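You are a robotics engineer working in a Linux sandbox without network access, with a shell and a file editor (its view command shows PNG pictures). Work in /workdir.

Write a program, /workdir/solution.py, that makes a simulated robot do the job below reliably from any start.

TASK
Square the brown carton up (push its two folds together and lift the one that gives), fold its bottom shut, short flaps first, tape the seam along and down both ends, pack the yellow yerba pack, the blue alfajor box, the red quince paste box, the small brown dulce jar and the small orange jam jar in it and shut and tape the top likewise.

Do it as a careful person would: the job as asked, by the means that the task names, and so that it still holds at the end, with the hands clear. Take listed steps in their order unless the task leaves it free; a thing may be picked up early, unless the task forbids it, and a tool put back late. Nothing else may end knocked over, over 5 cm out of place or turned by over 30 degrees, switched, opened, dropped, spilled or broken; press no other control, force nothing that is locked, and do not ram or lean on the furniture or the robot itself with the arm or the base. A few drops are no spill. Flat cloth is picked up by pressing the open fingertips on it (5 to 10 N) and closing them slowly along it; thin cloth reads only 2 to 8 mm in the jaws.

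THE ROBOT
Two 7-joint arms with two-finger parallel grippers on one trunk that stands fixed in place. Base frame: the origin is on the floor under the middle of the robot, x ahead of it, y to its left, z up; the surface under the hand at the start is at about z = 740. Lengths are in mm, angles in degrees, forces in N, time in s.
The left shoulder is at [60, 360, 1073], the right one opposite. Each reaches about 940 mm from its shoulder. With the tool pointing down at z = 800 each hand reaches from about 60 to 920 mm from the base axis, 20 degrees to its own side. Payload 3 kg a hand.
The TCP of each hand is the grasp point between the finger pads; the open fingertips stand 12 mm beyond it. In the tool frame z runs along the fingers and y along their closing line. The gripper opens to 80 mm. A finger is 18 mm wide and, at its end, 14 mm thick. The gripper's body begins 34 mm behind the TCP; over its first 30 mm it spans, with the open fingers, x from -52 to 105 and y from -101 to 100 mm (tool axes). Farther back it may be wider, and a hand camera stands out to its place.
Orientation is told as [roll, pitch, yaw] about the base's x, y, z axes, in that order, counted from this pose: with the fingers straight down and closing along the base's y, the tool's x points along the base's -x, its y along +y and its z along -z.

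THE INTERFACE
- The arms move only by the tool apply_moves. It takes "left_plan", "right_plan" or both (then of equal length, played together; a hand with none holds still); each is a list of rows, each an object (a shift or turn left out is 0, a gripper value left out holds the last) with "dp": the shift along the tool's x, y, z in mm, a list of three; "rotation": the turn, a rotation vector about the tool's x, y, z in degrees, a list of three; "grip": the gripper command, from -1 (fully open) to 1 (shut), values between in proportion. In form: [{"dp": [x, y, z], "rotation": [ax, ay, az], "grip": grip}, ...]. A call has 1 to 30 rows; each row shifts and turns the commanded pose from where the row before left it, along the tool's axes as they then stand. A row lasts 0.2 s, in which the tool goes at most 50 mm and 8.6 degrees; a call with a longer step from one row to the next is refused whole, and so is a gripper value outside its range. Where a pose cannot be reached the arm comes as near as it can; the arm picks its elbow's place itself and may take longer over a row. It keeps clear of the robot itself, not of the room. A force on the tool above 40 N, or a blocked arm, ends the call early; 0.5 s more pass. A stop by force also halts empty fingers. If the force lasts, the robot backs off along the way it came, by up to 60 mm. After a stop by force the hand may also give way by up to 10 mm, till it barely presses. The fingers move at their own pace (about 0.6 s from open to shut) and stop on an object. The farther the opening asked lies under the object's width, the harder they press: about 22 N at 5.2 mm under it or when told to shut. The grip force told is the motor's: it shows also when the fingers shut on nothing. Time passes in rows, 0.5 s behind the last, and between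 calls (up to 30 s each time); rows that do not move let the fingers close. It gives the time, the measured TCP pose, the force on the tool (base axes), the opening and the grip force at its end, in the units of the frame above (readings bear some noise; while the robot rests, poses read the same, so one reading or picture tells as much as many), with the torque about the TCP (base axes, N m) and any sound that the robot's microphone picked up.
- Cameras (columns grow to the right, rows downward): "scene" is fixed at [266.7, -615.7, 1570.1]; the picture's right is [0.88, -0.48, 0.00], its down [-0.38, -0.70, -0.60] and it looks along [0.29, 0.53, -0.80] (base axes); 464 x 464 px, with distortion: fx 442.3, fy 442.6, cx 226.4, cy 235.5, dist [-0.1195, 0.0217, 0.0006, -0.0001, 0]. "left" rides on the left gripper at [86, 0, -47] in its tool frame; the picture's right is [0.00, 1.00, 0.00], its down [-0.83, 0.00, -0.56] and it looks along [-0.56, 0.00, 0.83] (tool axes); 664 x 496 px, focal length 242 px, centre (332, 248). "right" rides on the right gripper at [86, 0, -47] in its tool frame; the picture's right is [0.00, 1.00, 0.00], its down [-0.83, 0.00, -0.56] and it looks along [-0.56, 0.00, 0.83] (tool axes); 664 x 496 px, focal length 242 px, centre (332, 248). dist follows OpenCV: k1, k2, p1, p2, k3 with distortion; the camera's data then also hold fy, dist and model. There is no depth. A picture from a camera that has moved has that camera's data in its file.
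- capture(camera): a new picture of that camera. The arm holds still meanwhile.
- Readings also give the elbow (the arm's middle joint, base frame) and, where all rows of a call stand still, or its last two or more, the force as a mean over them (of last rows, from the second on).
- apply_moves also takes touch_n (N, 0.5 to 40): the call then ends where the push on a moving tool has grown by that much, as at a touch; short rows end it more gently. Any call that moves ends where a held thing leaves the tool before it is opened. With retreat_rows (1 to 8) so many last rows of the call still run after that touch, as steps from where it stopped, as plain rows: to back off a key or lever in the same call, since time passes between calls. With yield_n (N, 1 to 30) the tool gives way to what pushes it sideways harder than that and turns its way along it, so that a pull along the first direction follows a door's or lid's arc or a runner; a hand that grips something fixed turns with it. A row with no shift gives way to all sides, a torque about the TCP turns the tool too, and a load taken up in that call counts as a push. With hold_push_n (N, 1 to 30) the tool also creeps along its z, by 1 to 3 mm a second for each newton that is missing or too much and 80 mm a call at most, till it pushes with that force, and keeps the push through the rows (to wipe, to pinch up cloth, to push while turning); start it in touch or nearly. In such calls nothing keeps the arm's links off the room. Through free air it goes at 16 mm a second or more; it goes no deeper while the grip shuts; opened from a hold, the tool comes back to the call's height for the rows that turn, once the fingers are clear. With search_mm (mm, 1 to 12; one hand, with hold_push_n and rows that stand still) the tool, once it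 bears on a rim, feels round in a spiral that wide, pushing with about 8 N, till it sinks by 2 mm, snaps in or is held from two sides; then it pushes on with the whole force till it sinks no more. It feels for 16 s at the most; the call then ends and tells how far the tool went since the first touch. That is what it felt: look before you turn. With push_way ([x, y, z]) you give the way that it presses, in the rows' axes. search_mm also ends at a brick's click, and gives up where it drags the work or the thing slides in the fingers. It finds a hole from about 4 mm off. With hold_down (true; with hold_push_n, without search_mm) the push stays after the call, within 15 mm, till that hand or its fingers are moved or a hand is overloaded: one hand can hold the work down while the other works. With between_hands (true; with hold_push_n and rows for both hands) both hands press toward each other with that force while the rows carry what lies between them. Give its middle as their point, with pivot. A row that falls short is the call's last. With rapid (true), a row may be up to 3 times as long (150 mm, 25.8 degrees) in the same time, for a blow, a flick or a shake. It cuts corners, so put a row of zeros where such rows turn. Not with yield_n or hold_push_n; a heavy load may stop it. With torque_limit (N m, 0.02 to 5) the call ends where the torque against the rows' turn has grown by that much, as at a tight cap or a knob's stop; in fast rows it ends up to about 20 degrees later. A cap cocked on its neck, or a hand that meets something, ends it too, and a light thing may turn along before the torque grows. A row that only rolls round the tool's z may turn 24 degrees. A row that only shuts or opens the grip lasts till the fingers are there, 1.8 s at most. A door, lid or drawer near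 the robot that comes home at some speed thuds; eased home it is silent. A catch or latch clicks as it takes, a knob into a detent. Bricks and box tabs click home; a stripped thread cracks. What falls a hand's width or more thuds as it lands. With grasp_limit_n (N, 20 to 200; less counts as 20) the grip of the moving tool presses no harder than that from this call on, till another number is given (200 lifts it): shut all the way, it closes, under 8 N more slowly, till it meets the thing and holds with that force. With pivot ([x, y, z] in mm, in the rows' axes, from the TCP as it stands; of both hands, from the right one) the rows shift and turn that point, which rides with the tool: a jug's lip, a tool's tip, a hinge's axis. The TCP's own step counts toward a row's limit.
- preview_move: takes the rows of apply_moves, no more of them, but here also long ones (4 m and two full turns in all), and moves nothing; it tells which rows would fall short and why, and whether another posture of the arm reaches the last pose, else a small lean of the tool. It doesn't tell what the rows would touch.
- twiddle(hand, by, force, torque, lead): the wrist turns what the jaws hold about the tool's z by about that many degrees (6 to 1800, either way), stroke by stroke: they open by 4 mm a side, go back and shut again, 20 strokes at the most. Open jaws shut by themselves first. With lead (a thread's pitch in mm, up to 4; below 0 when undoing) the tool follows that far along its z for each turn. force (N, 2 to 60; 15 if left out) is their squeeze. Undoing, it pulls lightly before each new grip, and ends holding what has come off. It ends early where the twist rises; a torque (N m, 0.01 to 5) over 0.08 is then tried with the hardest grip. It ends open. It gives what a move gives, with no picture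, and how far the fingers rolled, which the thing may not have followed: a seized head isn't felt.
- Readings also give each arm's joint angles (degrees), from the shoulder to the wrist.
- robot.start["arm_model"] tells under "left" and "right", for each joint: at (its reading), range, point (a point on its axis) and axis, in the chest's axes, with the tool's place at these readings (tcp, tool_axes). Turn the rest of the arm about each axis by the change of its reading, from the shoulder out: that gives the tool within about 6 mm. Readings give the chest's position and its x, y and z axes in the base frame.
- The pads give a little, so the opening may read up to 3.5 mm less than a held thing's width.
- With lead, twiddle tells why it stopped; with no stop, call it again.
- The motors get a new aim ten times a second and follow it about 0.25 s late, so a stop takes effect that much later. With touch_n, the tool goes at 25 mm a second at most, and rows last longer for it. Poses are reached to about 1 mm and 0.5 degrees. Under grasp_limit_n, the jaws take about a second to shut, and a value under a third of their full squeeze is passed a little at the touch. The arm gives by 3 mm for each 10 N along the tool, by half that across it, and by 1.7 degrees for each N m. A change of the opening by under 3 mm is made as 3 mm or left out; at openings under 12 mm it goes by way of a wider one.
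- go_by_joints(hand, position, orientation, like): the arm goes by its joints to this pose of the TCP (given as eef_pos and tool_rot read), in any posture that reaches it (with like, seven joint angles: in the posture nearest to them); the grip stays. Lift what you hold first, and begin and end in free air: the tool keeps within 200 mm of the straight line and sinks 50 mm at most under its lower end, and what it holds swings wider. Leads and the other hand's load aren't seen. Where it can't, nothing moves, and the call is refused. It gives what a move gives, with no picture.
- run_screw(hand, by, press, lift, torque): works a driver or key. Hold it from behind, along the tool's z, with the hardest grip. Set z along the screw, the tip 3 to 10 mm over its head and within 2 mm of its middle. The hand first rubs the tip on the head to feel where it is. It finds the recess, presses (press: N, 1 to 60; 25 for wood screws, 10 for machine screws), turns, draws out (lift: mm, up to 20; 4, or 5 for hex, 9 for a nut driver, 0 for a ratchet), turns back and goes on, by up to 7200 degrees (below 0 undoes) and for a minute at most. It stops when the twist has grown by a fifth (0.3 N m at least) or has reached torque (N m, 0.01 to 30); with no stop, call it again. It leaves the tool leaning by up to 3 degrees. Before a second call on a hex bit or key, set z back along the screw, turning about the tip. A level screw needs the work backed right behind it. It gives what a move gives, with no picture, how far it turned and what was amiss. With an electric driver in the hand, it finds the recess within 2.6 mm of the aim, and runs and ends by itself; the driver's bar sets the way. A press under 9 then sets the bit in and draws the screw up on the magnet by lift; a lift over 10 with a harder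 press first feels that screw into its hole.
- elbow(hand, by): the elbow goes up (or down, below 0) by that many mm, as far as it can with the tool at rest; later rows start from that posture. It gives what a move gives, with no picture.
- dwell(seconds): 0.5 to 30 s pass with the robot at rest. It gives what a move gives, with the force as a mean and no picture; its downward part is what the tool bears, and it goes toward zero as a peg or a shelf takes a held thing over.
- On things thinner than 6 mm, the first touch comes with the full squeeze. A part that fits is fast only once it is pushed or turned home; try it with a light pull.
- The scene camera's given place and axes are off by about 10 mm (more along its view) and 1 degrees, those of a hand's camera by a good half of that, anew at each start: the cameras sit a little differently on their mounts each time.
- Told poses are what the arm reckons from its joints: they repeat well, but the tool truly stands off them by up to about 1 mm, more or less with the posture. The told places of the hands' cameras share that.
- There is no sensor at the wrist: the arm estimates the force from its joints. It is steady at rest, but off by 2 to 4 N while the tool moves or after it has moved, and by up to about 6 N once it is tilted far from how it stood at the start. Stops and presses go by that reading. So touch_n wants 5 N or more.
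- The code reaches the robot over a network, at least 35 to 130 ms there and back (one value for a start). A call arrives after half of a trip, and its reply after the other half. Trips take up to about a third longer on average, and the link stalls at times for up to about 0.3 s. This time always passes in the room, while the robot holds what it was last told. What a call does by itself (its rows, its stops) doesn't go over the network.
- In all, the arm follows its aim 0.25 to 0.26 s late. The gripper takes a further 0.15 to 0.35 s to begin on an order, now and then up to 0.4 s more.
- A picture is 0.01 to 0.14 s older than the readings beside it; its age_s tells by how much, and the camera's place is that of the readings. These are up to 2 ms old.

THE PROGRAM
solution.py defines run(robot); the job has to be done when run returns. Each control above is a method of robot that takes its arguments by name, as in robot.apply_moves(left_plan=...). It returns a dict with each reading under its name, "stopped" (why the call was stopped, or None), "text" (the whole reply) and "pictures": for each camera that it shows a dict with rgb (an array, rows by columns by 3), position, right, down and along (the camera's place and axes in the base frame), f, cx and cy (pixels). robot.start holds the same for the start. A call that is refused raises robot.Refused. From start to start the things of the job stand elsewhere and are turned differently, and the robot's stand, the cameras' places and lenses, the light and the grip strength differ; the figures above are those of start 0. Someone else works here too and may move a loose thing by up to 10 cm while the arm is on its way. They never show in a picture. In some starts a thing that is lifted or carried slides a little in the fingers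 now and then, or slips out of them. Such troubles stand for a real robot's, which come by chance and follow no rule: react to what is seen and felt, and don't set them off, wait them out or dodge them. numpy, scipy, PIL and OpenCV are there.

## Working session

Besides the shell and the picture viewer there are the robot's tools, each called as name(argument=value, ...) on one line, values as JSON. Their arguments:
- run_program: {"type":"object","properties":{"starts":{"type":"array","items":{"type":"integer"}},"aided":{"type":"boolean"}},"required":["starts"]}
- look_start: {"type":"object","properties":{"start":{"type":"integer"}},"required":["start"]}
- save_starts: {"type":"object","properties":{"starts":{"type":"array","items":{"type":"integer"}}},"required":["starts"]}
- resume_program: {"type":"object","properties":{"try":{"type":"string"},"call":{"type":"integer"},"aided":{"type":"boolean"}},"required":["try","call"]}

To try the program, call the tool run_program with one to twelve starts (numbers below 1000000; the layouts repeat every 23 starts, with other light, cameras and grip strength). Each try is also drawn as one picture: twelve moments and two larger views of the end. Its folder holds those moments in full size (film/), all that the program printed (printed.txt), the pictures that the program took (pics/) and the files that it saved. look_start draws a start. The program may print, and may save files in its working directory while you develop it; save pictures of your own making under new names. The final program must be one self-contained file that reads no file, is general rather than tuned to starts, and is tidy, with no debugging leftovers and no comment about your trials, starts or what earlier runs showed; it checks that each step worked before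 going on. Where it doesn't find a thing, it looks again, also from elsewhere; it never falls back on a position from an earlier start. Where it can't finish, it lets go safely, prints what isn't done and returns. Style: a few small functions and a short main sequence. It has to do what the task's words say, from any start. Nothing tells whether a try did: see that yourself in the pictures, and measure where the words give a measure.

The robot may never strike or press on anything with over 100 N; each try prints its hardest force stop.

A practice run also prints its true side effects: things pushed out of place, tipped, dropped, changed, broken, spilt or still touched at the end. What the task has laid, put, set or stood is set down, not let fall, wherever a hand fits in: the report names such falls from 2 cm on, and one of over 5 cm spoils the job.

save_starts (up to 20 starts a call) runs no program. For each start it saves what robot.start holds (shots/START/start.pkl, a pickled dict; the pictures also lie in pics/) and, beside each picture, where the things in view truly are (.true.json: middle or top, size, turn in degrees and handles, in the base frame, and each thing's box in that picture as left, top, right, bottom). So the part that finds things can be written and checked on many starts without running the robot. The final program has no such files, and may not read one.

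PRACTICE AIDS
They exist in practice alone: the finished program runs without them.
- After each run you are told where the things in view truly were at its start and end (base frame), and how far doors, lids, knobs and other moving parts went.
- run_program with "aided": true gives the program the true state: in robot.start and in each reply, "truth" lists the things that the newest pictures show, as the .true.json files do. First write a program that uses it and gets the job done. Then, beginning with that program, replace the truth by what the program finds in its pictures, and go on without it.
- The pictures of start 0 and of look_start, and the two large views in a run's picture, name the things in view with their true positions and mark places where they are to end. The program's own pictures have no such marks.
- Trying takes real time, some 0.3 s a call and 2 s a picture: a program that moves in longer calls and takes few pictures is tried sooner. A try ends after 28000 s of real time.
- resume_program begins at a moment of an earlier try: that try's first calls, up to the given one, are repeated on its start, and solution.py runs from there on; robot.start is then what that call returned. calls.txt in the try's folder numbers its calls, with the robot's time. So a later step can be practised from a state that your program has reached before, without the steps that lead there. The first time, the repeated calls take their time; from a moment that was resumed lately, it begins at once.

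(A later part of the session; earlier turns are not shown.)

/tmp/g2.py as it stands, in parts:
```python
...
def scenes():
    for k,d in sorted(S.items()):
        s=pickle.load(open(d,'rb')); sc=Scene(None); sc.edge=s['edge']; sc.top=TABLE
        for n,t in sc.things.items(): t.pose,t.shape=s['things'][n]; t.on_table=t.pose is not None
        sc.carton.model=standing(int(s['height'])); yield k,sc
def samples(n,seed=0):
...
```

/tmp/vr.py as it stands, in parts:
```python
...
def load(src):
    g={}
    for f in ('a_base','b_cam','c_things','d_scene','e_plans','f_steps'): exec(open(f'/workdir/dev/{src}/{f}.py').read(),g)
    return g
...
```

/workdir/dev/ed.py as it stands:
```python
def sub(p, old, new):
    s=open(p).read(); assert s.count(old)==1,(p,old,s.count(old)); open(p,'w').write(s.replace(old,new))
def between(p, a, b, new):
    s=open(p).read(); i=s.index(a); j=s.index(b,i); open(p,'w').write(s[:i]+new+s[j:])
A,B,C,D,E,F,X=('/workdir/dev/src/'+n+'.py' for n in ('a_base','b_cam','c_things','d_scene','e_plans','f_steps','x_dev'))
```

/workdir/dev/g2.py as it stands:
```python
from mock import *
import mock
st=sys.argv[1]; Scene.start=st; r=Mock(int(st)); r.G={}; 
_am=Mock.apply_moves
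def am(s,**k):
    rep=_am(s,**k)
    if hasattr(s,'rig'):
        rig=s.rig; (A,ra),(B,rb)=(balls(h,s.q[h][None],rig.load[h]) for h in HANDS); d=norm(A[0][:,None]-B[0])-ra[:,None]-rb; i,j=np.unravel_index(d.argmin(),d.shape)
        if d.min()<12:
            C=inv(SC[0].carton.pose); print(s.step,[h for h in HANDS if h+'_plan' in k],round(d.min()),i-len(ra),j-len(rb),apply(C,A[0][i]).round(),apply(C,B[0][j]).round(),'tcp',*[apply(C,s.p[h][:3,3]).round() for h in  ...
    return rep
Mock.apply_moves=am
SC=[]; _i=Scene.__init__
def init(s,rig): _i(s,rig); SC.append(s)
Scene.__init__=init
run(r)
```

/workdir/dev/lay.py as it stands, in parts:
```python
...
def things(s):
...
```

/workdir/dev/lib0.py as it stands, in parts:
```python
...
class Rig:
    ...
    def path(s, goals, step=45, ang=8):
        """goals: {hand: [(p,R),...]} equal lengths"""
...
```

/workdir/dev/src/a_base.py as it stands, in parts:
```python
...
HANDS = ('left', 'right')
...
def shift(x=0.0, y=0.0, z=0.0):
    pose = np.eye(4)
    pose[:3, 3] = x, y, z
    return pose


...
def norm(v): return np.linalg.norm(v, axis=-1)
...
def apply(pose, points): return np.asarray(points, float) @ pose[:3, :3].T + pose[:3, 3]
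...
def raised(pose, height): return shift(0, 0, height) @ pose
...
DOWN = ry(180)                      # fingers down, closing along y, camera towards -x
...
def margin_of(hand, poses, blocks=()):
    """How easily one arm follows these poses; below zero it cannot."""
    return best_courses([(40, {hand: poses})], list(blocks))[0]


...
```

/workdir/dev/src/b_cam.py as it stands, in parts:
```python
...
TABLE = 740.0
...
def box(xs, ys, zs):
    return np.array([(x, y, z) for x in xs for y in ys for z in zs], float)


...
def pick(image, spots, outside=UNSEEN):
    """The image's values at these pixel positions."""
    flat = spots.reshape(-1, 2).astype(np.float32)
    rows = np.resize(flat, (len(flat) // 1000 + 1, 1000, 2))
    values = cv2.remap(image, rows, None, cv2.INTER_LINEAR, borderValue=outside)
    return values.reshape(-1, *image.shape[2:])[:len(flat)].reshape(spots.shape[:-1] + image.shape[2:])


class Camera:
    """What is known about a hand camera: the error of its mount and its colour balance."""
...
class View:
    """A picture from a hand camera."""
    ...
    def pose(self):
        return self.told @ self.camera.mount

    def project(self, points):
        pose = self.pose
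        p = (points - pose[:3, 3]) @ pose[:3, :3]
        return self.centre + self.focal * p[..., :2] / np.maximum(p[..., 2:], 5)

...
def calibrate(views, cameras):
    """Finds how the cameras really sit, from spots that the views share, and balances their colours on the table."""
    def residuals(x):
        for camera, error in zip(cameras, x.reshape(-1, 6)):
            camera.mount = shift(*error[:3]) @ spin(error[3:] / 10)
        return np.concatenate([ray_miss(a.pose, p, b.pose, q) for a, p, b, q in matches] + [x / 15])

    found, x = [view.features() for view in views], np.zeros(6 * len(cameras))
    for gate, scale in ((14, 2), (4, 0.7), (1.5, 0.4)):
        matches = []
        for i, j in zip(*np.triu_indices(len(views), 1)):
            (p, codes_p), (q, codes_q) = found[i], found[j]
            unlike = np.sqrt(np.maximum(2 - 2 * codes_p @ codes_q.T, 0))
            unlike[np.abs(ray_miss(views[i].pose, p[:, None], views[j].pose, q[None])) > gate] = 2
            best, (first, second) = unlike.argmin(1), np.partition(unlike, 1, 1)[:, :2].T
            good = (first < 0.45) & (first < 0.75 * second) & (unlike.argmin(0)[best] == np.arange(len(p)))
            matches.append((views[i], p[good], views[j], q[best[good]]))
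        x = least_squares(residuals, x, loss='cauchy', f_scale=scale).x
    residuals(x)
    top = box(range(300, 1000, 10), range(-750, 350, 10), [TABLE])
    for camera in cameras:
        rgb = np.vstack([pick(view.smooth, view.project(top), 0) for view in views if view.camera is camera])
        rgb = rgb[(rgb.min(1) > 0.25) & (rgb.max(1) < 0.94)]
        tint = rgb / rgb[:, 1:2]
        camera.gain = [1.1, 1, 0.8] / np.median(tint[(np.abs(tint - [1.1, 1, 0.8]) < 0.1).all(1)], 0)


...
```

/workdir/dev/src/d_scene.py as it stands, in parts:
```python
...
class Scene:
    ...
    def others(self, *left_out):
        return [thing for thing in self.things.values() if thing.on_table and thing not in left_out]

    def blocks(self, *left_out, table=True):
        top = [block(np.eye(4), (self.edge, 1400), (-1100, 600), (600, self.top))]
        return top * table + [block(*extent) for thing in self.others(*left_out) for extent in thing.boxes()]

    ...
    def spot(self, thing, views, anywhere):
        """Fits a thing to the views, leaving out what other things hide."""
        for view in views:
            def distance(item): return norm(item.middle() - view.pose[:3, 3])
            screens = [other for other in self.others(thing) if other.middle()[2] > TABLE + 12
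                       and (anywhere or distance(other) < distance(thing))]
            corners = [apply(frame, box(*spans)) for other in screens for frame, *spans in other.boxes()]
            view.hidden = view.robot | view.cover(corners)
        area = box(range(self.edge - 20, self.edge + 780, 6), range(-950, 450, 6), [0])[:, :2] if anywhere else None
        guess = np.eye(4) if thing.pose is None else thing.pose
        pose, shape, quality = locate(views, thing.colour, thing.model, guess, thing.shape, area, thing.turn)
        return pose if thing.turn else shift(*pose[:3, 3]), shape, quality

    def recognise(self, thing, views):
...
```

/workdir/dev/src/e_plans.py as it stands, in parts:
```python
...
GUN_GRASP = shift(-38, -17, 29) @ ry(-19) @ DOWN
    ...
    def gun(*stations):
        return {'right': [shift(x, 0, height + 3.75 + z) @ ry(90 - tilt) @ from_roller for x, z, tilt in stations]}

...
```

```bash
cd /workdir/dev; ./fin.sh; cat fin.sh b.sh; cat src/x_dev.py; cat /tmp/g2.py; cat /tmp/r3.py; cat rp.py; cat /tmp/o1.py; nproc
```

```text
1697 /workdir/solution.py
c1017fb794080462593a3993d9723af8  /workdir/solution.py
#!/bin/bash
cd /workdir/dev/src; cat a_base.py b_cam.py c_things.py d_scene.py e_plans.py f_steps.py > /workdir/solution.py
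python3 -c "compile(open('/workdir/solution.py').read(),'s','exec')"; wc -l /workdir/solution.py; md5sum /workdir/solution.py
#!/bin/bash
# b.sh [run step [last]] : dev build, optionally resuming
cd /workdir/dev/src; cat a_base.py b_cam.py c_things.py d_scene.py e_plans.py f_steps.py x_dev.py > /workdir/solution.py
if [ -n "$1" ] && [ "$1" != "-" ]; then f=$(ls -d /workdir/runs/$1*)/state$2.pkl; echo "RESUME = '$(base64 -w0 $f)'" >> /workdir/solution.py; python3 -c "import pickle;print('$(basename $(dirname $f))','call',pickle.load(open('$f','rb'))['n'])"; fi
if [ -n "$3" ]; then echo "LAST = $3" >> /workdir/solution.py; fi
python3 -c "compile(open('/workdir/solution.py').read(),'s','exec')"


import json, pickle, base64, time, traceback
np.set_printoptions(suppress=True, precision=1, linewidth=200)
TRUE = {'carton': 'brown carton', 'leaflet': 'carton leaflet', 'tape gun': 'red tape gun', 'tray': 'green parts tray', 'yerba pack': 'yellow yerba pack', 'alfajor box': 'blue alfajor box',
        'quince box': 'red quince paste box', 'dulce jar': 'small brown dulce jar', 'jam jar': 'small orange jam jar'}
LOG = open('log.txt', 'w')
def log(*a): print(*a, file=LOG, flush=True)
class Spy:
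    def __init__(self, robot, n):
        self.r, self.start, self.Refused, self.n, self.T, self.seen, self.pics = robot, robot.start, robot.Refused, n, {}, {}, {}
        self.note(robot.start); self.fmax = 0
    def note(self, rep):
        self.last = rep; self.grip = rep.get('right_grip_force', getattr(self, 'grip', 0))
        for t in rep.get('truth', []): self.T[t['name']] = t; self.seen[t['name']] = self.n
    def __getattr__(self, name):
        def call(**k):
            self.n += 1
            try: rep = getattr(self.r, name)(**k)
            except self.Refused as e: log('REFUSED', self.n, name, str(e)[:200], {a: np.round(b).tolist() for a, b in k.items() if a in ('position', 'like')}); raise
            self.note(rep)
            if name == 'capture': self.pics[self.n] = dict(self.T)
            else:
                f = [np.round(rep[h + '_wrist_force']).astype(int).tolist() for h in HANDS]; self.fmax = max(self.fmax, *norm(np.array(f)))
                heard = [l for l in rep['text'].splitlines() if l.startswith('heard')]
                log(' ', self.n, name[:5], *[str(np.round(rep[h + '_joint angles']).astype(int).tolist()).replace(' ', '') for h in HANDS if h + '_plan' in k and name == 'apply_moves'], ''.join(h[0] for h in HANDS if h + '_plan' in k) or k.get('hand', ''), *[str(x).replace(' ', '') for x in f], rep['left_opening'], rep['right_opening'], (rep['stopped'] or '')[:150], *heard)
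            return rep
        return call
def flaps(T):
    return ' '.join(n.split()[3][0].upper() + n.split()[2][0] + f"{t['now']:.0f}" for n, t in sorted(T.items(), key=lambda i: i[0].split()[::-1]) if n.startswith('brown carton') and n.endswith('flap') and 'now' in t) + \
        ''.join(f" w{t['now']:.0f}" for n, t in T.items() if n == 'brown carton left wall' and 'now' in t)
_spot, _find = Scene.spot, Scene.recognise
Scene.qs = []
def spot(self, thing, views, anywhere):
    RECORDS.append(dict(dump(self, 0), name=thing.name, anywhere=anywhere, truth=dict(self.rig.robot.T), seen=dict(self.rig.robot.seen), views=[v.tag for v in views]))
    r = _spot(self, thing, views, anywhere); self.qs.append(round(float(r[2]), 2)); return r
RECORDS, _look = [], Scene.look
def look(self, hand):
    v = _look(self, hand); v.tag = (len(self.rig.robot.pics), hand, cv2.imencode('.png', v.robot)[1].tobytes()); return v
Scene.look = look
def find(self, thing, views):
    self.qs = []; spy = self.rig.robot
    try: return _find(self, thing, views)
    finally:
        t = spy.T.get(TRUE[thing.name]); err = ''
        if t and thing.pose is not None:
            d = apply(inv(thing.pose), t['centre'])[:2]; a = wrap(t['yaw'] - heading(thing.pose), 180)
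            if thing.name == 'carton':
                if thing.model is tube_parts: a = wrap(a + 90, 180)
                else:
                    w = [apply(inv(thing.pose), spy.T[n]['centre'])[:2] for n in ('brown carton', 'brown carton back wall', 'brown carton left wall', 'brown carton right wall') if spy.n - spy.seen.get(n, -9) < 2]
                    d = np.mean([p - np.sign(p) * ([0, 81.75] if abs(p[1]) > abs(p[0]) else [121.75, 0]) for p in w], 0) if w else d
            err = f"err {d} {0 if 'jar' in thing.name else a:.1f}" + (f" age{spy.n - spy.seen[t['name']]}" if spy.n - spy.seen[t['name']] > 1 else '')
        log('F', spy.n, thing.name, None if thing.pose is None else np.round([*thing.pose[:2, 3], heading(thing.pose)]), np.round(thing.shape) if len(thing.shape) else '', self.qs, err, flaps(spy.T) if thing.name == 'carton' else '')
Scene.spot, Scene.recognise = spot, find
_cs = Scene.choose_site
def cs(self, *a):
    s = _cs(self, *a); log('SITE', np.round([*s[:2, 3], heading(s)])); return s
Scene.choose_site = cs
_move = Rig.move
def _loud_move(self, plan, *a, **k):
    try: return _move(self, plan, *a, **k)
    except Trouble: log('TROUBLE', [l[:260] for l in self.reply['text'].splitlines() if 'short' in l or 'stop' in l][:2], self.q['left'].round(), self.q['right'].round(), [np.round(self.gaps(h, self.q[h][None], [])).ravel().tolist() for h in HANDS]); raise
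Rig.move = _loud_move
def dump(scene, k):
    return dict(k=k, n=scene.rig.robot.n, edge=scene.edge, cams={h: (c.mount, c.gain) for h, c in scene.cameras.items()}, things={n: (t.pose if t.on_table or n == 'carton' else None, t.shape) for n, t in scene.things.items()},
                last={n: t.pose for n, t in scene.things.items()}, height=None if scene.carton.model is tube_parts else scene.carton.model(0, 0, 0, 0)[0][:, 2].max(), aim=scene.rig.aim)
def restore(scene, S):
    scene.edge, scene.top = S['edge'], TABLE; scene.rig.aim = S['aim']
    for h, c in scene.cameras.items(): c.mount, c.gain = S['cams'][h]
    for n, t in scene.things.items(): t.pose, t.shape = S['things'][n]; t.on_table = t.pose is not None
    if S['height']: scene.carton.model = standing(int(S['height']))
def logged(f):
    def g(*a):
        r = f(*a); log('V', f.__name__, np.round(np.array(r, float), 2).tolist()); return r
    return g
tape_shares, seen_inside, edge_contrast = logged(tape_shares), logged(seen_inside), logged(edge_contrast)
def in_hand(rig):
    if not IN_HAND: return
    spy = rig.robot; spy.capture(camera='right'); t = spy.T['red tape gun']; G = inv(rig.pose['right'] @ inv(GUN_GRASP))
    log('G', spy.n, apply(G, t['centre']) - [0, 0, 29], apply(G, t['handles'][0]) - [-93, -17, 29], 'grip', spy.grip)
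_follow = Rig.follow
def follow(self, strokes):
    heard = _follow(self, strokes)
    if len(self.load['right']) and any('right' in plan for _, plan in strokes): in_hand(self)
    return heard
Rig.follow = follow
_reach = Scene.reach
def reach(self, *a):
    self.qs = []; _reach(self, *a); log('R', self.qs)
Scene.reach = reach
RESUME, LAST, IN_HAND = None, 99, True
def run(robot):
    S = RESUME and pickle.loads(base64.b64decode(RESUME))
    spy = Spy(robot, S['n'] if S else 0); scene = Scene(Rig(spy)); t0 = time.time()
    if S: restore(scene, S)
    def loud(step):
        def f(*a):
            try: step(*a)
            except Trouble as e: log('RETRY', spy.n, e); raise
        return f
    try:
        for k, (name, step, *details) in enumerate(STEPS):
            if S and k < S['k']: continue
            if k > LAST: break
            pickle.dump(dump(scene, k), open(f'state{k}.pkl', 'wb')); log('STEP', k, name, spy.n); spy.fmax = 0
            require(succeeds(scene, name, loud(step), *details), 'gave up')
            log('DONE', k, f'fmax {spy.fmax:.0f}')
        print('all done', spy.n, round(time.time() - t0))
    except Exception as e:
        log('FAILED', '' if isinstance(e, Trouble) else traceback.format_exc()[-900:]); print('failed at', name, spy.n, repr(e)[:200])
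        for c in ('left', 'right', 'scene'): spy.capture(camera=c)
    open('npics.txt', 'w').write(str(len(spy.pics)))
    pickle.dump(RECORDS, open('records.pkl', 'wb'))
_ts = taping_strokes
def taping_strokes(height, press=0, longer=0):
    if longer or press: log('L', press, round(longer, 1))
    return _ts(height, press, longer)
_take = take
def take(scene, thing):
    h = _take(scene, thing); log('H', thing.name, h, scene.rig.opening['left']); return h
import sys; sys.path.insert(0,'/workdir/dev')
from rp import *
S={}
for d in sorted(glob.glob('/workdir/runs/0[89]*_*/state6.pkl')):
    S[int(d.split('start')[1].split('/')[0])%23]=d
print(sorted(S))
def scenes():
    for k,d in sorted(S.items()):
        s=pickle.load(open(d,'rb')); sc=Scene(None); sc.edge=s['edge']; sc.top=TABLE
        for n,t in sc.things.items(): t.pose,t.shape=s['things'][n]; t.on_table=t.pose is not None
        sc.carton.model=standing(int(s['height'])); yield k,sc
def samples(n,seed=0):
    rng=np.random.default_rng(seed)
    for k,sc in scenes():
        home=sc.gun.pose
        for i in range(n):
            while True:
                p=shift(*(rng.normal(0,75,2)+[40,-40]))@home@rz(rng.normal(0,70))
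                B=swept([p],GUN_BALLS)
                if B[:,0].min()>sc.edge+10 and least_gap(B,sc.blocks(sc.gun,table=False))>0: break
            sc.gun.pose=p; sc.gun.home=home; yield k,sc,p,home
if __name__=='__main__':
  res=[]
  for k,sc,p,home in samples(6):
    B=sc.blocks(*sc.others(sc.things['leaflet'])); grasp=p@GUN_GRASP
    def m(lift,view=True): return margin_of('right',[p@shift(-45,-17,160)@DOWN]*view+[raised(grasp,60),grasp,lift@grasp],B)
    a=m(shift(40,-25,115)); b=max(a,m(shift(0,0,115)),m(shift(-50,30,115))); c=margin_of('right',[raised(grasp,60),grasp],B)
    res.append((a,b,c))
  res=np.array(res); print(len(res),(res>-8).mean(0)*100,(res>3).mean(0)*100)
def show(spy, tag):
    spy.capture(camera='scene'); spy.capture(camera='right'); t = spy.T['red tape gun']; log('GUN', spy.n, tag, t['centre'], t['handles'], t['yaw'], t['tilt'], t['foot_top_z'])
IN_HAND = False
def flip_on_purpose(scene):
    gun, rig = scene.gun, scene.rig; home = gun.pose; turn = np.random.default_rng(int(home[0, 3])).uniform(-35, 15)
    strokes = easiest(scene, [righting_strokes(home @ shift(0, -34, 8), home @ rz(turn) @ shift(-n, 34), c, s) for n in range(80, -41, -40) for c in (0, 180) for s in (1, -1)], gun)
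    lifting = inv(gun.pose) @ strokes[0][1]['right']
    poses, = hover(scene, gun, 'right', lambda: [list(gun.pose @ lifting)], 55, strokes[1:])
    pick_up(scene, gun, 'right', poses, 21, np.array([(-130, 10, z, 45) for z in (-50, -130, -210)]), 20)
    rig.follow(strokes[1:]); release(scene, 'right'); rig.nudge(['right'], (0, 0, 250)); show(rig.robot, 'flipped')
_tape, _put_back, DONE = tape, put_back, set()
def tape(scene, height):
    mode = int(scene.edge / 50 + abs(scene.things['tray'].pose[1, 3]) / 20) % 2
    if height not in DONE:
        DONE.add(height)
        if mode == (height == UPRIGHT): flip_on_purpose(scene)
        else: scene.drop = True
    _tape(scene, height); show(scene.rig.robot, 'after')
def put_back(scene, hand):
    if hand == 'right' and getattr(scene, 'drop', False):
        scene.drop = False; rig = scene.rig; lift = scene.gun.home @ scene.held[hand][1][1]
        top = max(lift[2, 3], rig.aim[hand][2, 3]); a, b = raised(rig.aim[hand], top - rig.aim[hand][2, 3]), raised(lift, top - lift[2, 3])
        rig.move({hand: [a, blend(a, b, 0.6 + 0.4 * (lift[0, 3] % 1))]}, 30); rig.grip([hand], 34); rig.grip([hand], 0); rig.rest(2); show(rig.robot, 'dropped')
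        raise Trouble('dropped on purpose')
    _put_back(scene, hand)
STEPS = [(n, tape if s is _tape else s, *d) for n, s, *d in STEPS]
_recover = recover_gun
def recover_gun(scene):
    scene.qs = []; _recover(scene); log('Q', scene.qs); show(scene.rig.robot, 'recovered')
import sys,json,glob,time,pickle,numpy as np,cv2,os
SRC='/workdir/dev/src/'
for f in ('a_base','b_cam','c_things','d_scene','e_plans','f_steps'): exec(compile(open(SRC+f+'.py').read(),f,'exec'))
np.set_printoptions(suppress=True,precision=1,linewidth=200)
from cam import load
TRUE = {'carton': 'brown carton', 'leaflet': 'carton leaflet', 'tape gun': 'red tape gun', 'tray': 'green parts tray', 'yerba pack': 'yellow yerba pack', 'alfajor box': 'blue alfajor box',
        'quince box': 'red quince paste box', 'dulce jar': 'small brown dulce jar', 'jam jar': 'small orange jam jar'}
def records(run, name=None):
    d=glob.glob(f'/workdir/runs/{run}')[0]; pics=[f for f in sorted(glob.glob(d+'/pics/*.png'),key=lambda f:int(os.path.basename(f).split('_')[0]))]; pics=pics[-int(open(d+'/npics.txt').read()):] if os.path.exists(d+'/npics.txt') else pics[3:]
    for r in pickle.load(open(d+'/records.pkl','rb')):
        if name is None or r['name'] in name: r['pics'],r['run']=pics,run; yield r
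def setup(r):
    sc=Scene(None); sc.edge=r['edge']
    for h,c in sc.cameras.items(): c.mount,c.gain=r['cams'][h]
    for n,t in sc.things.items(): t.pose,t.shape=r['things'][n]; t.on_table=t.pose is not None; t.pose=r.get('last',{}).get(n,t.pose)
    if r['height']: sc.carton.model=standing(int(r['height']))
    V=[]
    for k,h,m in r['views']:
        f=r['pics'][k-1]; assert h in f,(f,h); v=View(sc.cameras[h],load(f)); v.robot=v.hidden=cv2.imdecode(np.frombuffer(m,np.uint8),0); v.file=f; V.append(v)
    return sc,V
def true_pose(r,near):
    T,n=r['truth'],r['n']; fresh=lambda k:k in T and n-r['seen'][k]<=2
    if r['name']=='carton' and r['height']:
        W={k:np.array(T[x]['centre'][:2]) for k,x in (('f','brown carton'),('b','brown carton back wall'),('l','brown carton left wall'),('r','brown carton right wall')) if fresh(x)}
        L={k:apply(inv(near),[*p,0])[:2] for k,p in W.items()}; N={k:np.sign(p)*([0,81.75] if k in 'fb' else [121.75,0]) for k,p in L.items()}
        if len(W)<3: return None
        x=least_squares(lambda x:np.concatenate([apply(place(x[0],x[1],0,x[2]),[*N[k],0])[:2]-L[k] for k in W]),[0,0,0.]).x
        return near@place(x[0],x[1],0,x[2])
    t=T.get(TRUE[r['name']])
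    if t is None: return None
    yaw=heading(near) if 'jar' in r['name'] else heading(near)+wrap(t['yaw']+90*(r['name']=='carton')-heading(near),180)
    return place(*t['centre'][:2],TABLE,yaw)
def error(r,pose):
    P=true_pose(r,pose)
    return None if P is None else np.array([*(inv(pose)@P)[:2,3],heading(inv(pose)@P)])
def overlay(v,colour,parts,zoom=2,size=520):
    im=cv2.resize(v.rgb,None,fx=zoom,fy=zoom,interpolation=cv2.INTER_CUBIC); i,j,share,n,e=outline(v,v.likeness(colour),parts,4); C=np.vstack(parts); uv=v.project(C[i]+(C[j]-C[i])*share); d=e-dot(uv,n)
    for p,dd in zip(uv,d): cv2.circle(im,(zoom*(p+.5)).astype(int).tolist(),1,(255,0,0) if np.isnan(dd) else (0,255,0) if abs(dd)<1 else (255,255,0) if dd>0 else (0,255,255),-1)
    a=v.project(C); c=(zoom*(a.min(0)+a.max(0))/2).astype(int); im=np.pad(im,((size,size),(size,size),(0,0))); c=np.clip(c,0,[zoom*664,zoom*496])
    return im[c[1]+size//2:c[1]+size//2+size,c[0]+size//2:c[0]+size//2+size]
def sheet(T,cols,out='a.png'):
    T=T+[T[0]*0]*(-len(T)%cols); cv2.imwrite('/workdir/dev/'+out,np.vstack([np.hstack(T[k:k+cols]) for k in range(0,len(T),cols)])[:,:,::-1])
import sys; sys.path.insert(0,'/workdir/dev')
from rp import *
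T=[]
for r in records('104_start2016',['carton']):
    if r['n'] in (109,433):
        sc,V=setup(r); p,s,q=sc.spot(sc.carton,V,r['anywhere']); print(r['n'],r['anywhere'],p[:2,3],heading(p),s,q)
        if not r['anywhere']:
            L=[np.hstack([v.rgb,np.dstack([(255*v.likeness('card')).astype(np.uint8)]*3)]) for v in V]
            T.append(np.hstack(L))
im=np.vstack(T); cv2.imwrite('/tmp/v.png',cv2.resize(im,None,fx=0.7,fy=0.7,interpolation=cv2.INTER_AREA)[:,:,::-1])
2
```

```bash
cd /workdir/dev; cat cs.py; cat vf.py; ls /workdir/runs | tail -40 | tr '\n' ' '; ls /workdir/runs/103_start2016 /workdir/runs/103_start2016/pics | head -40 | tr '\n' ' '; cat cam.py | head -30
```

```text
import sys; sys.path.insert(0,'/workdir/dev')
from rp import *
top = box(range(300, 1000, 10), range(-750, 350, 10), [TABLE]); rows=[]
F=[f for f in glob.glob('/workdir/shots/*/pics/000_*t.png')]+glob.glob('/workdir/runs/10[23]_*/pics/000_*t.png')+glob.glob('/workdir/runs/09[34]_*/pics/000_*t.png')
for f in F:
    v=View(Camera(),load(f)); rgb=pick(v.smooth,v.project(top),0); rgb=rgb[rgb.min(1)>0.2]; tint=rgb/rgb[:,1:2]
    H,xe,ye=np.histogram2d(tint[:,0],tint[:,2],[np.arange(.8,1.3,.01),np.arange(.62,1.05,.01)]); H=cv2.GaussianBlur(H,(0,0),1.5); i,j=np.unravel_index(H.argmax(),H.shape)
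    m=np.array([xe[i]+.005,1,ye[j]+.005]); sel=(np.abs(tint-m)<0.04).all(1)
    g=cv2.cvtColor(v.rgb,cv2.COLOR_RGB2GRAY).astype(np.float32); hp=g-cv2.GaussianBlur(g,(0,0),1.5)
    noise=np.median(np.abs(hp)); sharp=np.percentile(np.abs(hp),99)/g.mean()*100
    s=f.split('/')[3].split('start')[-1]; rows.append((s+f[-7].replace('e','L').replace('g','R'),*m[::2],np.median(rgb[sel,1]),noise,sharp,'runs' in f))
A=np.array([r[1:] for r in rows],float); print(len(rows))
for k,n in enumerate(('red','blue','bright','noise','sharp')):
    o=np.argsort(A[:,k]); t=lambda I:' '.join(f"{rows[i][0]}{'*' if A[i,5] else ''}:{A[i,k]:.2f}" for i in I)
    print(n,t(o[:6]),'...',f'{np.median(A[:,k]):.2f}','...',t(o[-6:]))
import sys,glob,json,os,numpy as np
from PIL import Image,ImageDraw
ds=sorted(sum([glob.glob(f'/workdir/runs/{p}') for p in sys.argv[2:]],[]))
S=210
W=Image.new('RGB',(S*10,S*((len(ds)+1)//2)))
for k,d in enumerate(ds):
    P=[(int(os.path.basename(f).split('_')[0]),f.split('_')[-1][:-4],f) for f in glob.glob(d+'/pics/*.png') if 'scene' not in f]
    P.sort(); P=[p for p in P if p[0]>0]; C=[int(l.split()[0]) for l in open(d+'/calls.txt') if 'capture' in l]; assert len(C)==len(P),(len(C),len(P))
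    pairs=[i for i in range(len(P)-1) if P[i][1]=='left' and P[i+1][1]=='right' and C[i+1]==C[i]+1]
    inpair=set(pairs)|{i+1 for i in pairs}
    singles=[i for i in range(len(P)) if i not in inpair]
    firstL=[i for i in singles if P[i][1]=='left'][0]
    guns=[i for i in singles if P[i][1]=='right' and i<firstL]
    after=[i for i in pairs if i>guns[-1]]
    b=after[1]
    lastL=[i for i in singles if P[i][1]=='left'][-1]
    pk=[i for i in pairs if i>lastL][0]
    t=pairs[-1]
    for c,i in enumerate((b,b+1,pk,t,t+1)):
        im=Image.open(P[i][2]).convert('RGB'); im=im.crop((142,60,522,440)) if c==2 else im.crop((182,110,482,410))
        im=im.resize((S,S),Image.LANCZOS)
        if c!=2: im=im.rotate(180)
        if c==0: ImageDraw.Draw(im).text((3,3),d.split('start')[-1],fill='cyan')
        W.paste(im,(((k%2)*5+c)*S,(k//2)*S))
W.save(sys.argv[1])
098_start1031 099_start2 099_start4 100_start17 100_start18 100_start21 100_start4 101_start1019 101_start1020 101_start1031 101_start17 101_start18 101_start21 102_start2001 102_start2002 102_start2003 102_start2004 102_start2005 102_start2006 102_start2007 102_start2008 102_start2009 102_start2010 102_start2011 102_start2012 103_start2013 103_start2014 103_start2015 103_start2016 103_start2017 103_start2018 103_start2019 103_start2020 103_start2021 103_start2022 103_start2023 103_start2028 104_start2016 104_start2020 104_start2028 /workdir/runs/103_start2016: calls.txt film film.png pics printed.txt solution.py  /workdir/runs/103_start2016/pics: 000_left.json 000_left.png 000_right.json 000_right.png 000_scene.json 000_scene.png 006_left.json 006_left.png 007_right.json 007_right.png 018_left.json 018_left.png 019_right.json 019_right.png 028_left.json 028_left.png 029_right.json 029_right.png 040_left.json 040_left.png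 041_right.json 041_right.png 050_left.json 050_left.png 051_right.json 051_right.png 057_left.json 057_left.png 058_right.json 058_right.png 069_left.json import json,cv2,numpy as np
def load(path):
    d=json.load(open(path[:-4]+'.json')); d={k:(np.array(v) if isinstance(v,list) else v) for k,v in d.items()}
    d['rgb']=cv2.imread(path)[:,:,::-1].copy(); return d
def project(c,P):
    P=np.asarray(P,float)-c['position']; z=P@c['along']; x=P@c['right']/z; y=P@c['down']/z
    if 'dist' in c and c['dist'] is not None:
        k1,k2,p1,p2,k3=c['dist']; r=x*x+y*y; s=1+k1*r+k2*r*r+k3*r**3
        x,y=x*s+2*p1*x*y+p2*(r+2*x*x), y*s+p1*(r+2*y*y)+2*p2*x*y
    return np.stack([c['cx']+c['f']*x,c['cy']+c.get('fy',c['f'])*y],-1)
def ortho(c,o,ex,ey,xr,yr,res,grid=10):
    xs=np.arange(xr[0],xr[1],res); ys=np.arange(yr[1],yr[0],-res)
    P=np.asarray(o,float)+xs[None,:,None]*np.asarray(ex,float)+ys[:,None,None]*np.asarray(ey,float)
    uv=(project(c,P)-0.5).astype(np.float32)
    im=cv2.remap(c['rgb'],uv[...,0],uv[...,1],cv2.INTER_CUBIC)
    if grid:
        ov=im.copy()
        for x in np.arange(np.ceil(xr[0]/grid)*grid,xr[1],grid):
            i=int(round((x-xr[0])/res)); cv2.line(ov,(i,0),(i,im.shape[0]),(0,255,255),1)
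        for y in np.arange(np.ceil(yr[0]/grid)*grid,yr[1],grid):
            i=int(round((yr[1]-y)/res)); cv2.line(ov,(0,i),(im.shape[1],i),(0,255,255),1)
        im=cv2.addWeighted(im,0.75,ov,0.25,0)
        for x in np.arange(np.ceil(xr[0]/grid/2)*grid*2,xr[1],grid*2):
            cv2.putText(im,'%d'%x,(int((x-xr[0])/res)+1,10),0,0.35,(255,255,255),1)
        for y in np.arange(np.ceil(yr[0]/grid/2)*grid*2,yr[1],grid*2):
            cv2.putText(im,'%d'%y,(1,int((yr[1]-y)/res)-2),0,0.35,(255,255,255),1)
    return im
def save(p,im): cv2.imwrite(p,im[:,:,::-1])
```

```bash
cd /workdir/dev; cat > /tmp/a1.py <<'E'
import sys; sys.path.insert(0,'/workdir/dev')
from rp import *
top = box(range(300, 1000, 10), range(-750, 350, 10), [TABLE])
for d in sorted(glob.glob('/workdir/runs/10[23]_*')):
    P=sorted(glob.glob(d+'/pics/*t.png'),key=lambda f:int(os.path.basename(f).split('_')[0]))[2:14]; out=[]
    for h in HANDS:
        rgb=np.vstack([pick(v.smooth,v.project(top),0) for v in [View(Camera(),load(f)) for f in P if h in os.path.basename(f)]])
        rgb = rgb[(rgb.min(1) > 0.25) & (rgb.max(1) < 0.94)]; tint = rgb / rgb[:, 1:2]
        a=(np.abs(tint - [1.1, 1, 0.8]) < 0.1).all(1); b=(np.abs(tint-np.median(tint,0))<0.06).all(1)
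        out.append('%s %.3f %.3f (%.2f) new %+.3f %+.3f (%.2f) n%d'%(h[0],*np.median(tint[a],0)[::2],a.mean(),*(np.median(tint[b],0)-np.median(tint[a],0))[::2],b.mean(),len(tint)/1000))
    print(d[-4:],*out)
E
python3 /tmp/a1.py
```

```text
2001 l 1.097 0.769 (0.79) new +0.001 -0.003 (0.66) n29 r 1.057 0.771 (0.81) new +0.002 -0.003 (0.65) n32
2002 l 1.074 0.856 (0.64) new -0.001 +0.001 (0.61) n24 r 1.081 0.834 (0.65) new -0.000 +0.000 (0.63) n26
2003 l 1.079 0.805 (0.66) new -0.001 -0.000 (0.58) n25 r 1.101 0.816 (0.66) new -0.000 +0.000 (0.58) n28
2004 l 1.089 0.798 (0.67) new -0.000 +0.000 (0.63) n25 r 1.087 0.803 (0.72) new +0.000 -0.000 (0.63) n29
2005 l 1.104 0.818 (0.63) new +0.001 -0.000 (0.61) n23 r 1.140 0.809 (0.60) new +0.001 -0.001 (0.59) n24
2006 l 1.021 0.801 (0.18) new -0.029 +0.028 (0.61) n25 r 1.083 0.786 (0.70) new +0.001 -0.001 (0.63) n27
2007 l 1.103 0.806 (0.72) new +0.002 -0.001 (0.64) n26 r 1.103 0.826 (0.70) new +0.000 -0.001 (0.66) n29
2008 l 1.070 0.831 (0.65) new -0.000 +0.000 (0.61) n25 r 1.037 0.819 (0.73) new -0.001 +0.001 (0.63) n27
2009 l 1.072 0.827 (0.70) new -0.000 -0.000 (0.62) n29 r 1.105 0.799 (0.77) new +0.002 -0.002 (0.64) n30
2010 l 1.134 0.810 (0.70) new +0.001 -0.002 (0.64) n29 r 1.081 0.813 (0.71) new +0.000 -0.001 (0.58) n31
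2011 l 1.091 0.817 (0.70) new -0.001 +0.001 (0.64) n27 r 1.097 0.806 (0.73) new +0.000 -0.001 (0.63) n30
2012 l 1.078 0.812 (0.71) new +0.000 -0.000 (0.65) n25 r 1.034 0.831 (0.70) new -0.002 +0.001 (0.61) n28
2013 l 1.065 0.789 (0.76) new +0.001 -0.002 (0.65) n28 r 1.110 0.770 (0.72) new +0.001 -0.001 (0.66) n29
2014 l 1.055 0.830 (0.66) new -0.000 +0.000 (0.62) n25 r 1.095 0.814 (0.65) new -0.000 +0.000 (0.63) n27
2015 l 1.091 0.768 (0.71) new +0.000 -0.001 (0.65) n27 r 1.102 0.784 (0.77) new +0.002 -0.003 (0.64) n30
2016 l 1.084 0.775 (0.21) new -0.148 +0.151 (0.58) n29 r 1.084 0.842 (0.62) new -0.001 +0.001 (0.57) n31
2017 l 1.084 0.771 (0.73) new +0.001 -0.001 (0.64) n20 r 1.104 0.764 (0.69) new -0.000 -0.000 (0.57) n25
2018 l 1.113 0.777 (0.73) new +0.001 -0.002 (0.62) n27 r 1.089 0.779 (0.80) new +0.001 -0.002 (0.60) n31
2019 l 1.058 0.827 (0.65) new -0.000 +0.000 (0.60) n24 r 1.083 0.814 (0.71) new +0.000 -0.000 (0.57) n28
2020 l 1.059 0.830 (0.72) new -0.000 +0.000 (0.65) n27 r 1.114 0.798 (0.74) new +0.001 -0.001 (0.67) n28
2021 l 1.079 0.817 (0.68) new +0.000 -0.000 (0.62) n26 r 1.077 0.817 (0.70) new +0.000 -0.001 (0.60) n29
2022 l 1.063 0.806 (0.71) new -0.001 -0.001 (0.61) n22 r 1.040 0.839 (0.79) new -0.003 +0.003 (0.68) n26
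2023 l 1.127 0.809 (0.68) new +0.000 -0.001 (0.61) n26 r 1.149 0.804 (0.66) new +0.003 -0.003 (0.61) n27
2028 l 1.119 0.794 (0.64) new +0.000 -0.000 (0.60) n21 r 1.156 0.791 (0.63) new +0.001 -0.001 (0.61) n24
```

```bash
cd /workdir/dev; python3 vf.py /tmp/v2.png '103_start201[345789]' '103_start202[123]'; echo ok
```

```text
ok
```

View /tmp/v2.png

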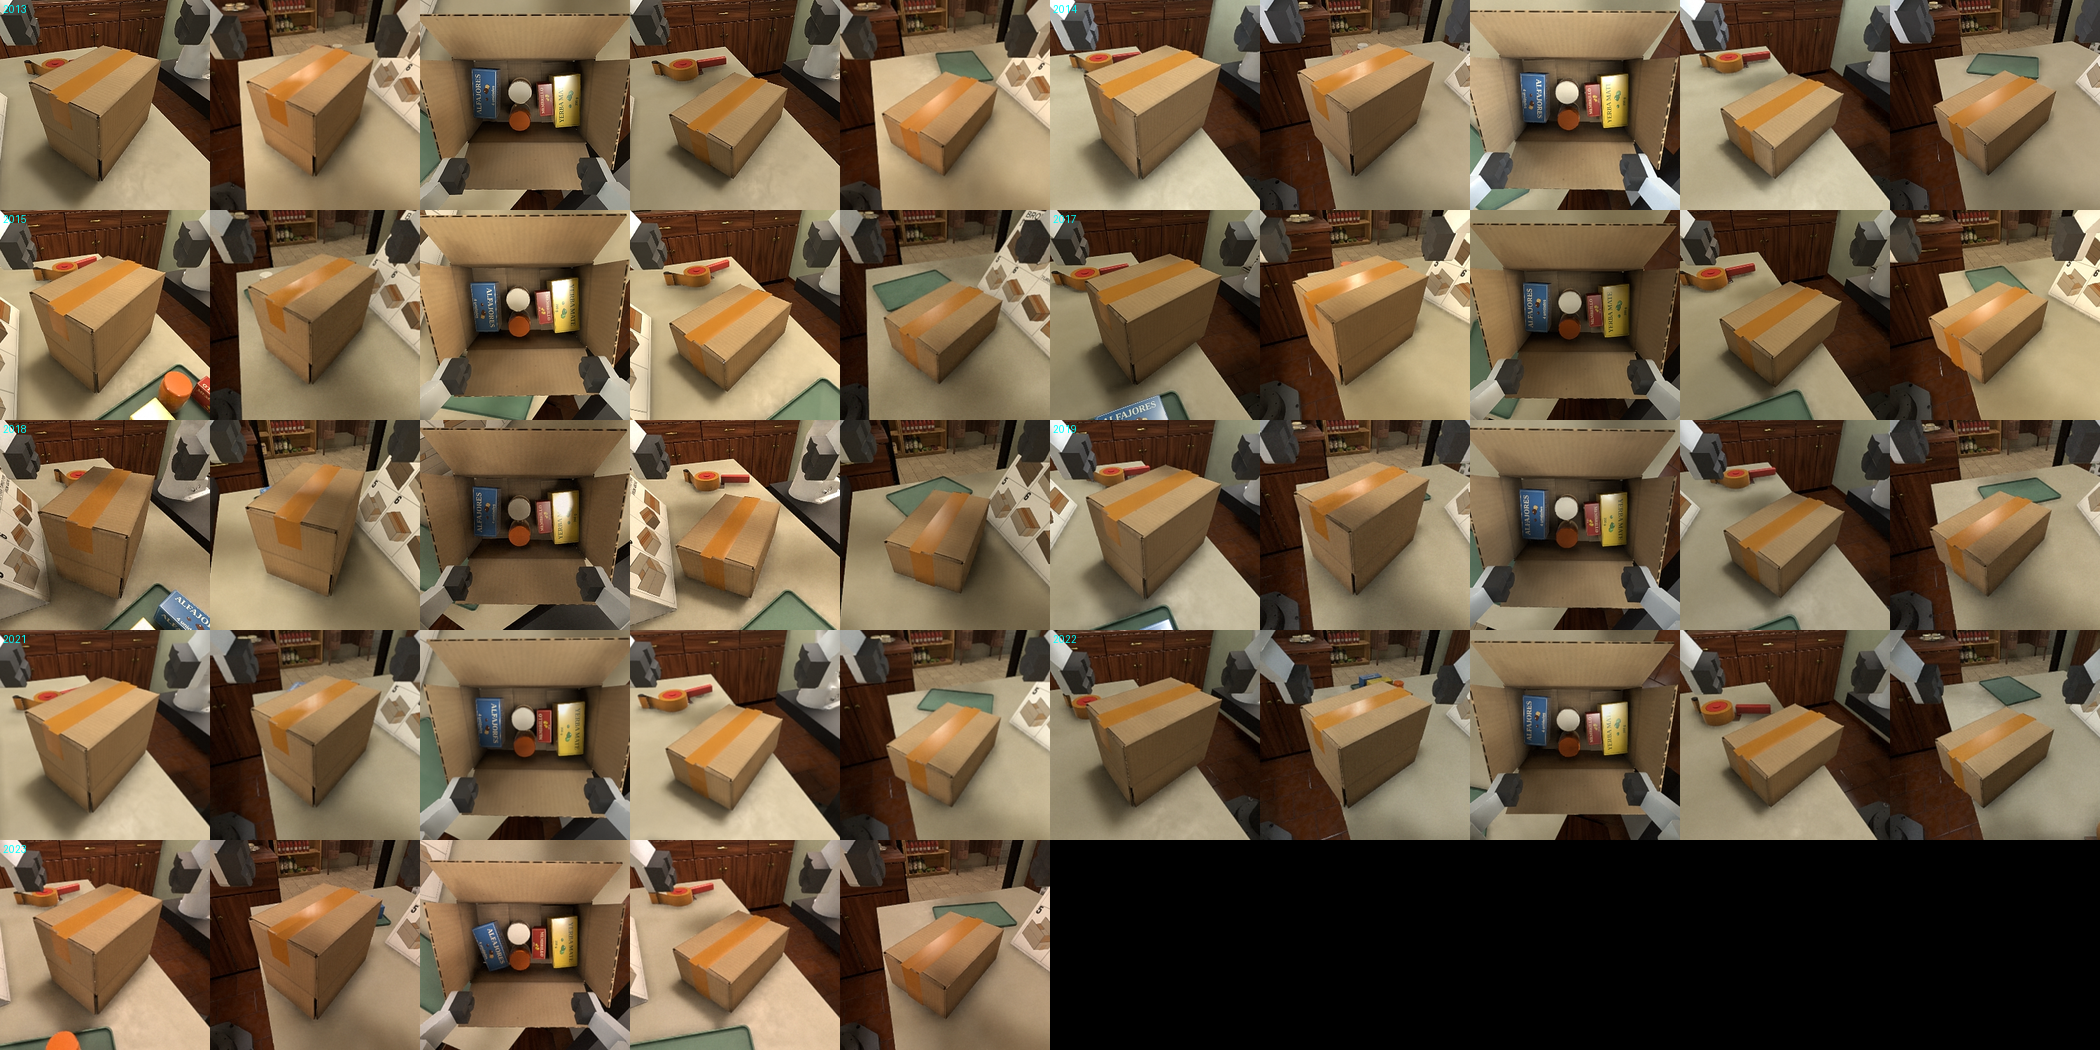

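```bash
cd /workdir/dev; cat > /tmp/e1.py <<'E'
import sys; sys.path.insert(0,'/workdir/dev')
from ed import *
sub(B,"np.median(tint[(np.abs(tint - [1.1, 1, 0.8]) < 0.1).all(1)], 0)","np.median(tint[(np.abs(tint - np.median(tint, 0)) < 0.06).all(1)], 0)")
sub(D,"""        return pose if thing.turn else shift(*pose[:3, 3]), shape, quality
""","""        doubt = 0 if thing.pose is None else norm((pose - guess)[:2, 3]) / 2500     # things seldom get far
        return pose if thing.turn else shift(*pose[:3, 3]), shape, quality - doubt
""")
E
python3 /tmp/e1.py; cat > /tmp/g3.py <<'E'
import sys; sys.path.insert(0,'/tmp')
from g2 import *
import matplotlib; matplotlib.use('Agg'); import matplotlib.pyplot as plt
fig,ax=plt.subplots(figsize=(9,9))
for k,sc,p,home in samples(8):
    B=sc.blocks(*sc.others(sc.things['leaflet'])); grasp=p@GUN_GRASP
    a=margin_of('right',[p@shift(-45,-17,160)@DOWN,raised(grasp,60),grasp,shift(40,-25,115)@grasp],B)
    h=apply(p,[(-150,-17,0),(-38,-17,0)]); c='g' if a>3 else 'orange' if a>-8 else 'r'
    ax.plot(-h[:,1],h[:,0],c=c); ax.plot(-h[1,1],h[1,0],'o',c=c)
for k,sc in scenes():
    h=apply(sc.gun.pose,[(-150,-17,0),(-38,-17,0)]); ax.plot(-h[:,1],h[:,0],c='k',lw=3); ax.plot(-h[1,1],h[1,0],'ko')
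ax.plot(360,60,'b*'); ax.set_aspect('equal'); plt.savefig('/tmp/v.png',dpi=90)
E
export OMP_NUM_THREADS=1; time python3 /tmp/g3.py
```

```text
[0, 1, 2, 3, 4, 5, 6, 7, 8, 9, 10, 11, 12, 13, 14, 15, 16, 17, 18, 19, 20, 21, 22]Traceback (most recent call last):
  File "/tmp/g3.py", line 3, in <module>
    import matplotlib; matplotlib.use('Agg'); import matplotlib.pyplot as plt
    ^^^^^^^^^^^^^^^^^
ModuleNotFoundError: No module named 'matplotlib'

real	0m0.405s
user	0m0.346s
sys	0m0.056s
```

```bash
cd /workdir/dev; cat > /tmp/g3.py <<'E'
import sys; sys.path.insert(0,'/tmp')
from g2 import *
im=np.full((800,900,3),255,np.uint8)
def uv(p): return (int(-p[1]-200),int(830-p[0]))
def gun(p,c,w):
    h=apply(p,[(-150,-17,0),(-38,-17,0)]); cv2.line(im,uv(h[0]),uv(h[1]),c,w); cv2.circle(im,uv(h[1]),4,c,-1)
for k,sc,p,home in samples(8):
    B=sc.blocks(*sc.others(sc.things['leaflet'])); grasp=p@GUN_GRASP
    a=margin_of('right',[p@shift(-45,-17,160)@DOWN,raised(grasp,60),grasp,shift(40,-25,115)@grasp],B)
    gun(p,(0,200,0) if a>3 else (0,160,255) if a>-8 else (0,0,255),1 if a>3 else 2)
for k,sc in scenes(): gun(sc.gun.pose,(0,0,0),2)
cv2.circle(im,uv((60,-360)),8,(255,0,0),-1)
for x in range(100,900,100): cv2.putText(im,str(x),uv((x,-200)),0,.4,(0,0,0))
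for y in range(-1000,-200,100): cv2.putText(im,str(y),uv((40,y)),0,.4,(0,0,0))
cv2.imwrite('/tmp/v.png',im)
E
export OMP_NUM_THREADS=1; time python3 /tmp/g3.py
```

```text
[0, 1, 2, 3, 4, 5, 6, 7, 8, 9, 10, 11, 12, 13, 14, 15, 16, 17, 18, 19, 20, 21, 22]
real	0m1.517s
user	0m1.463s
sys	0m0.044s
```

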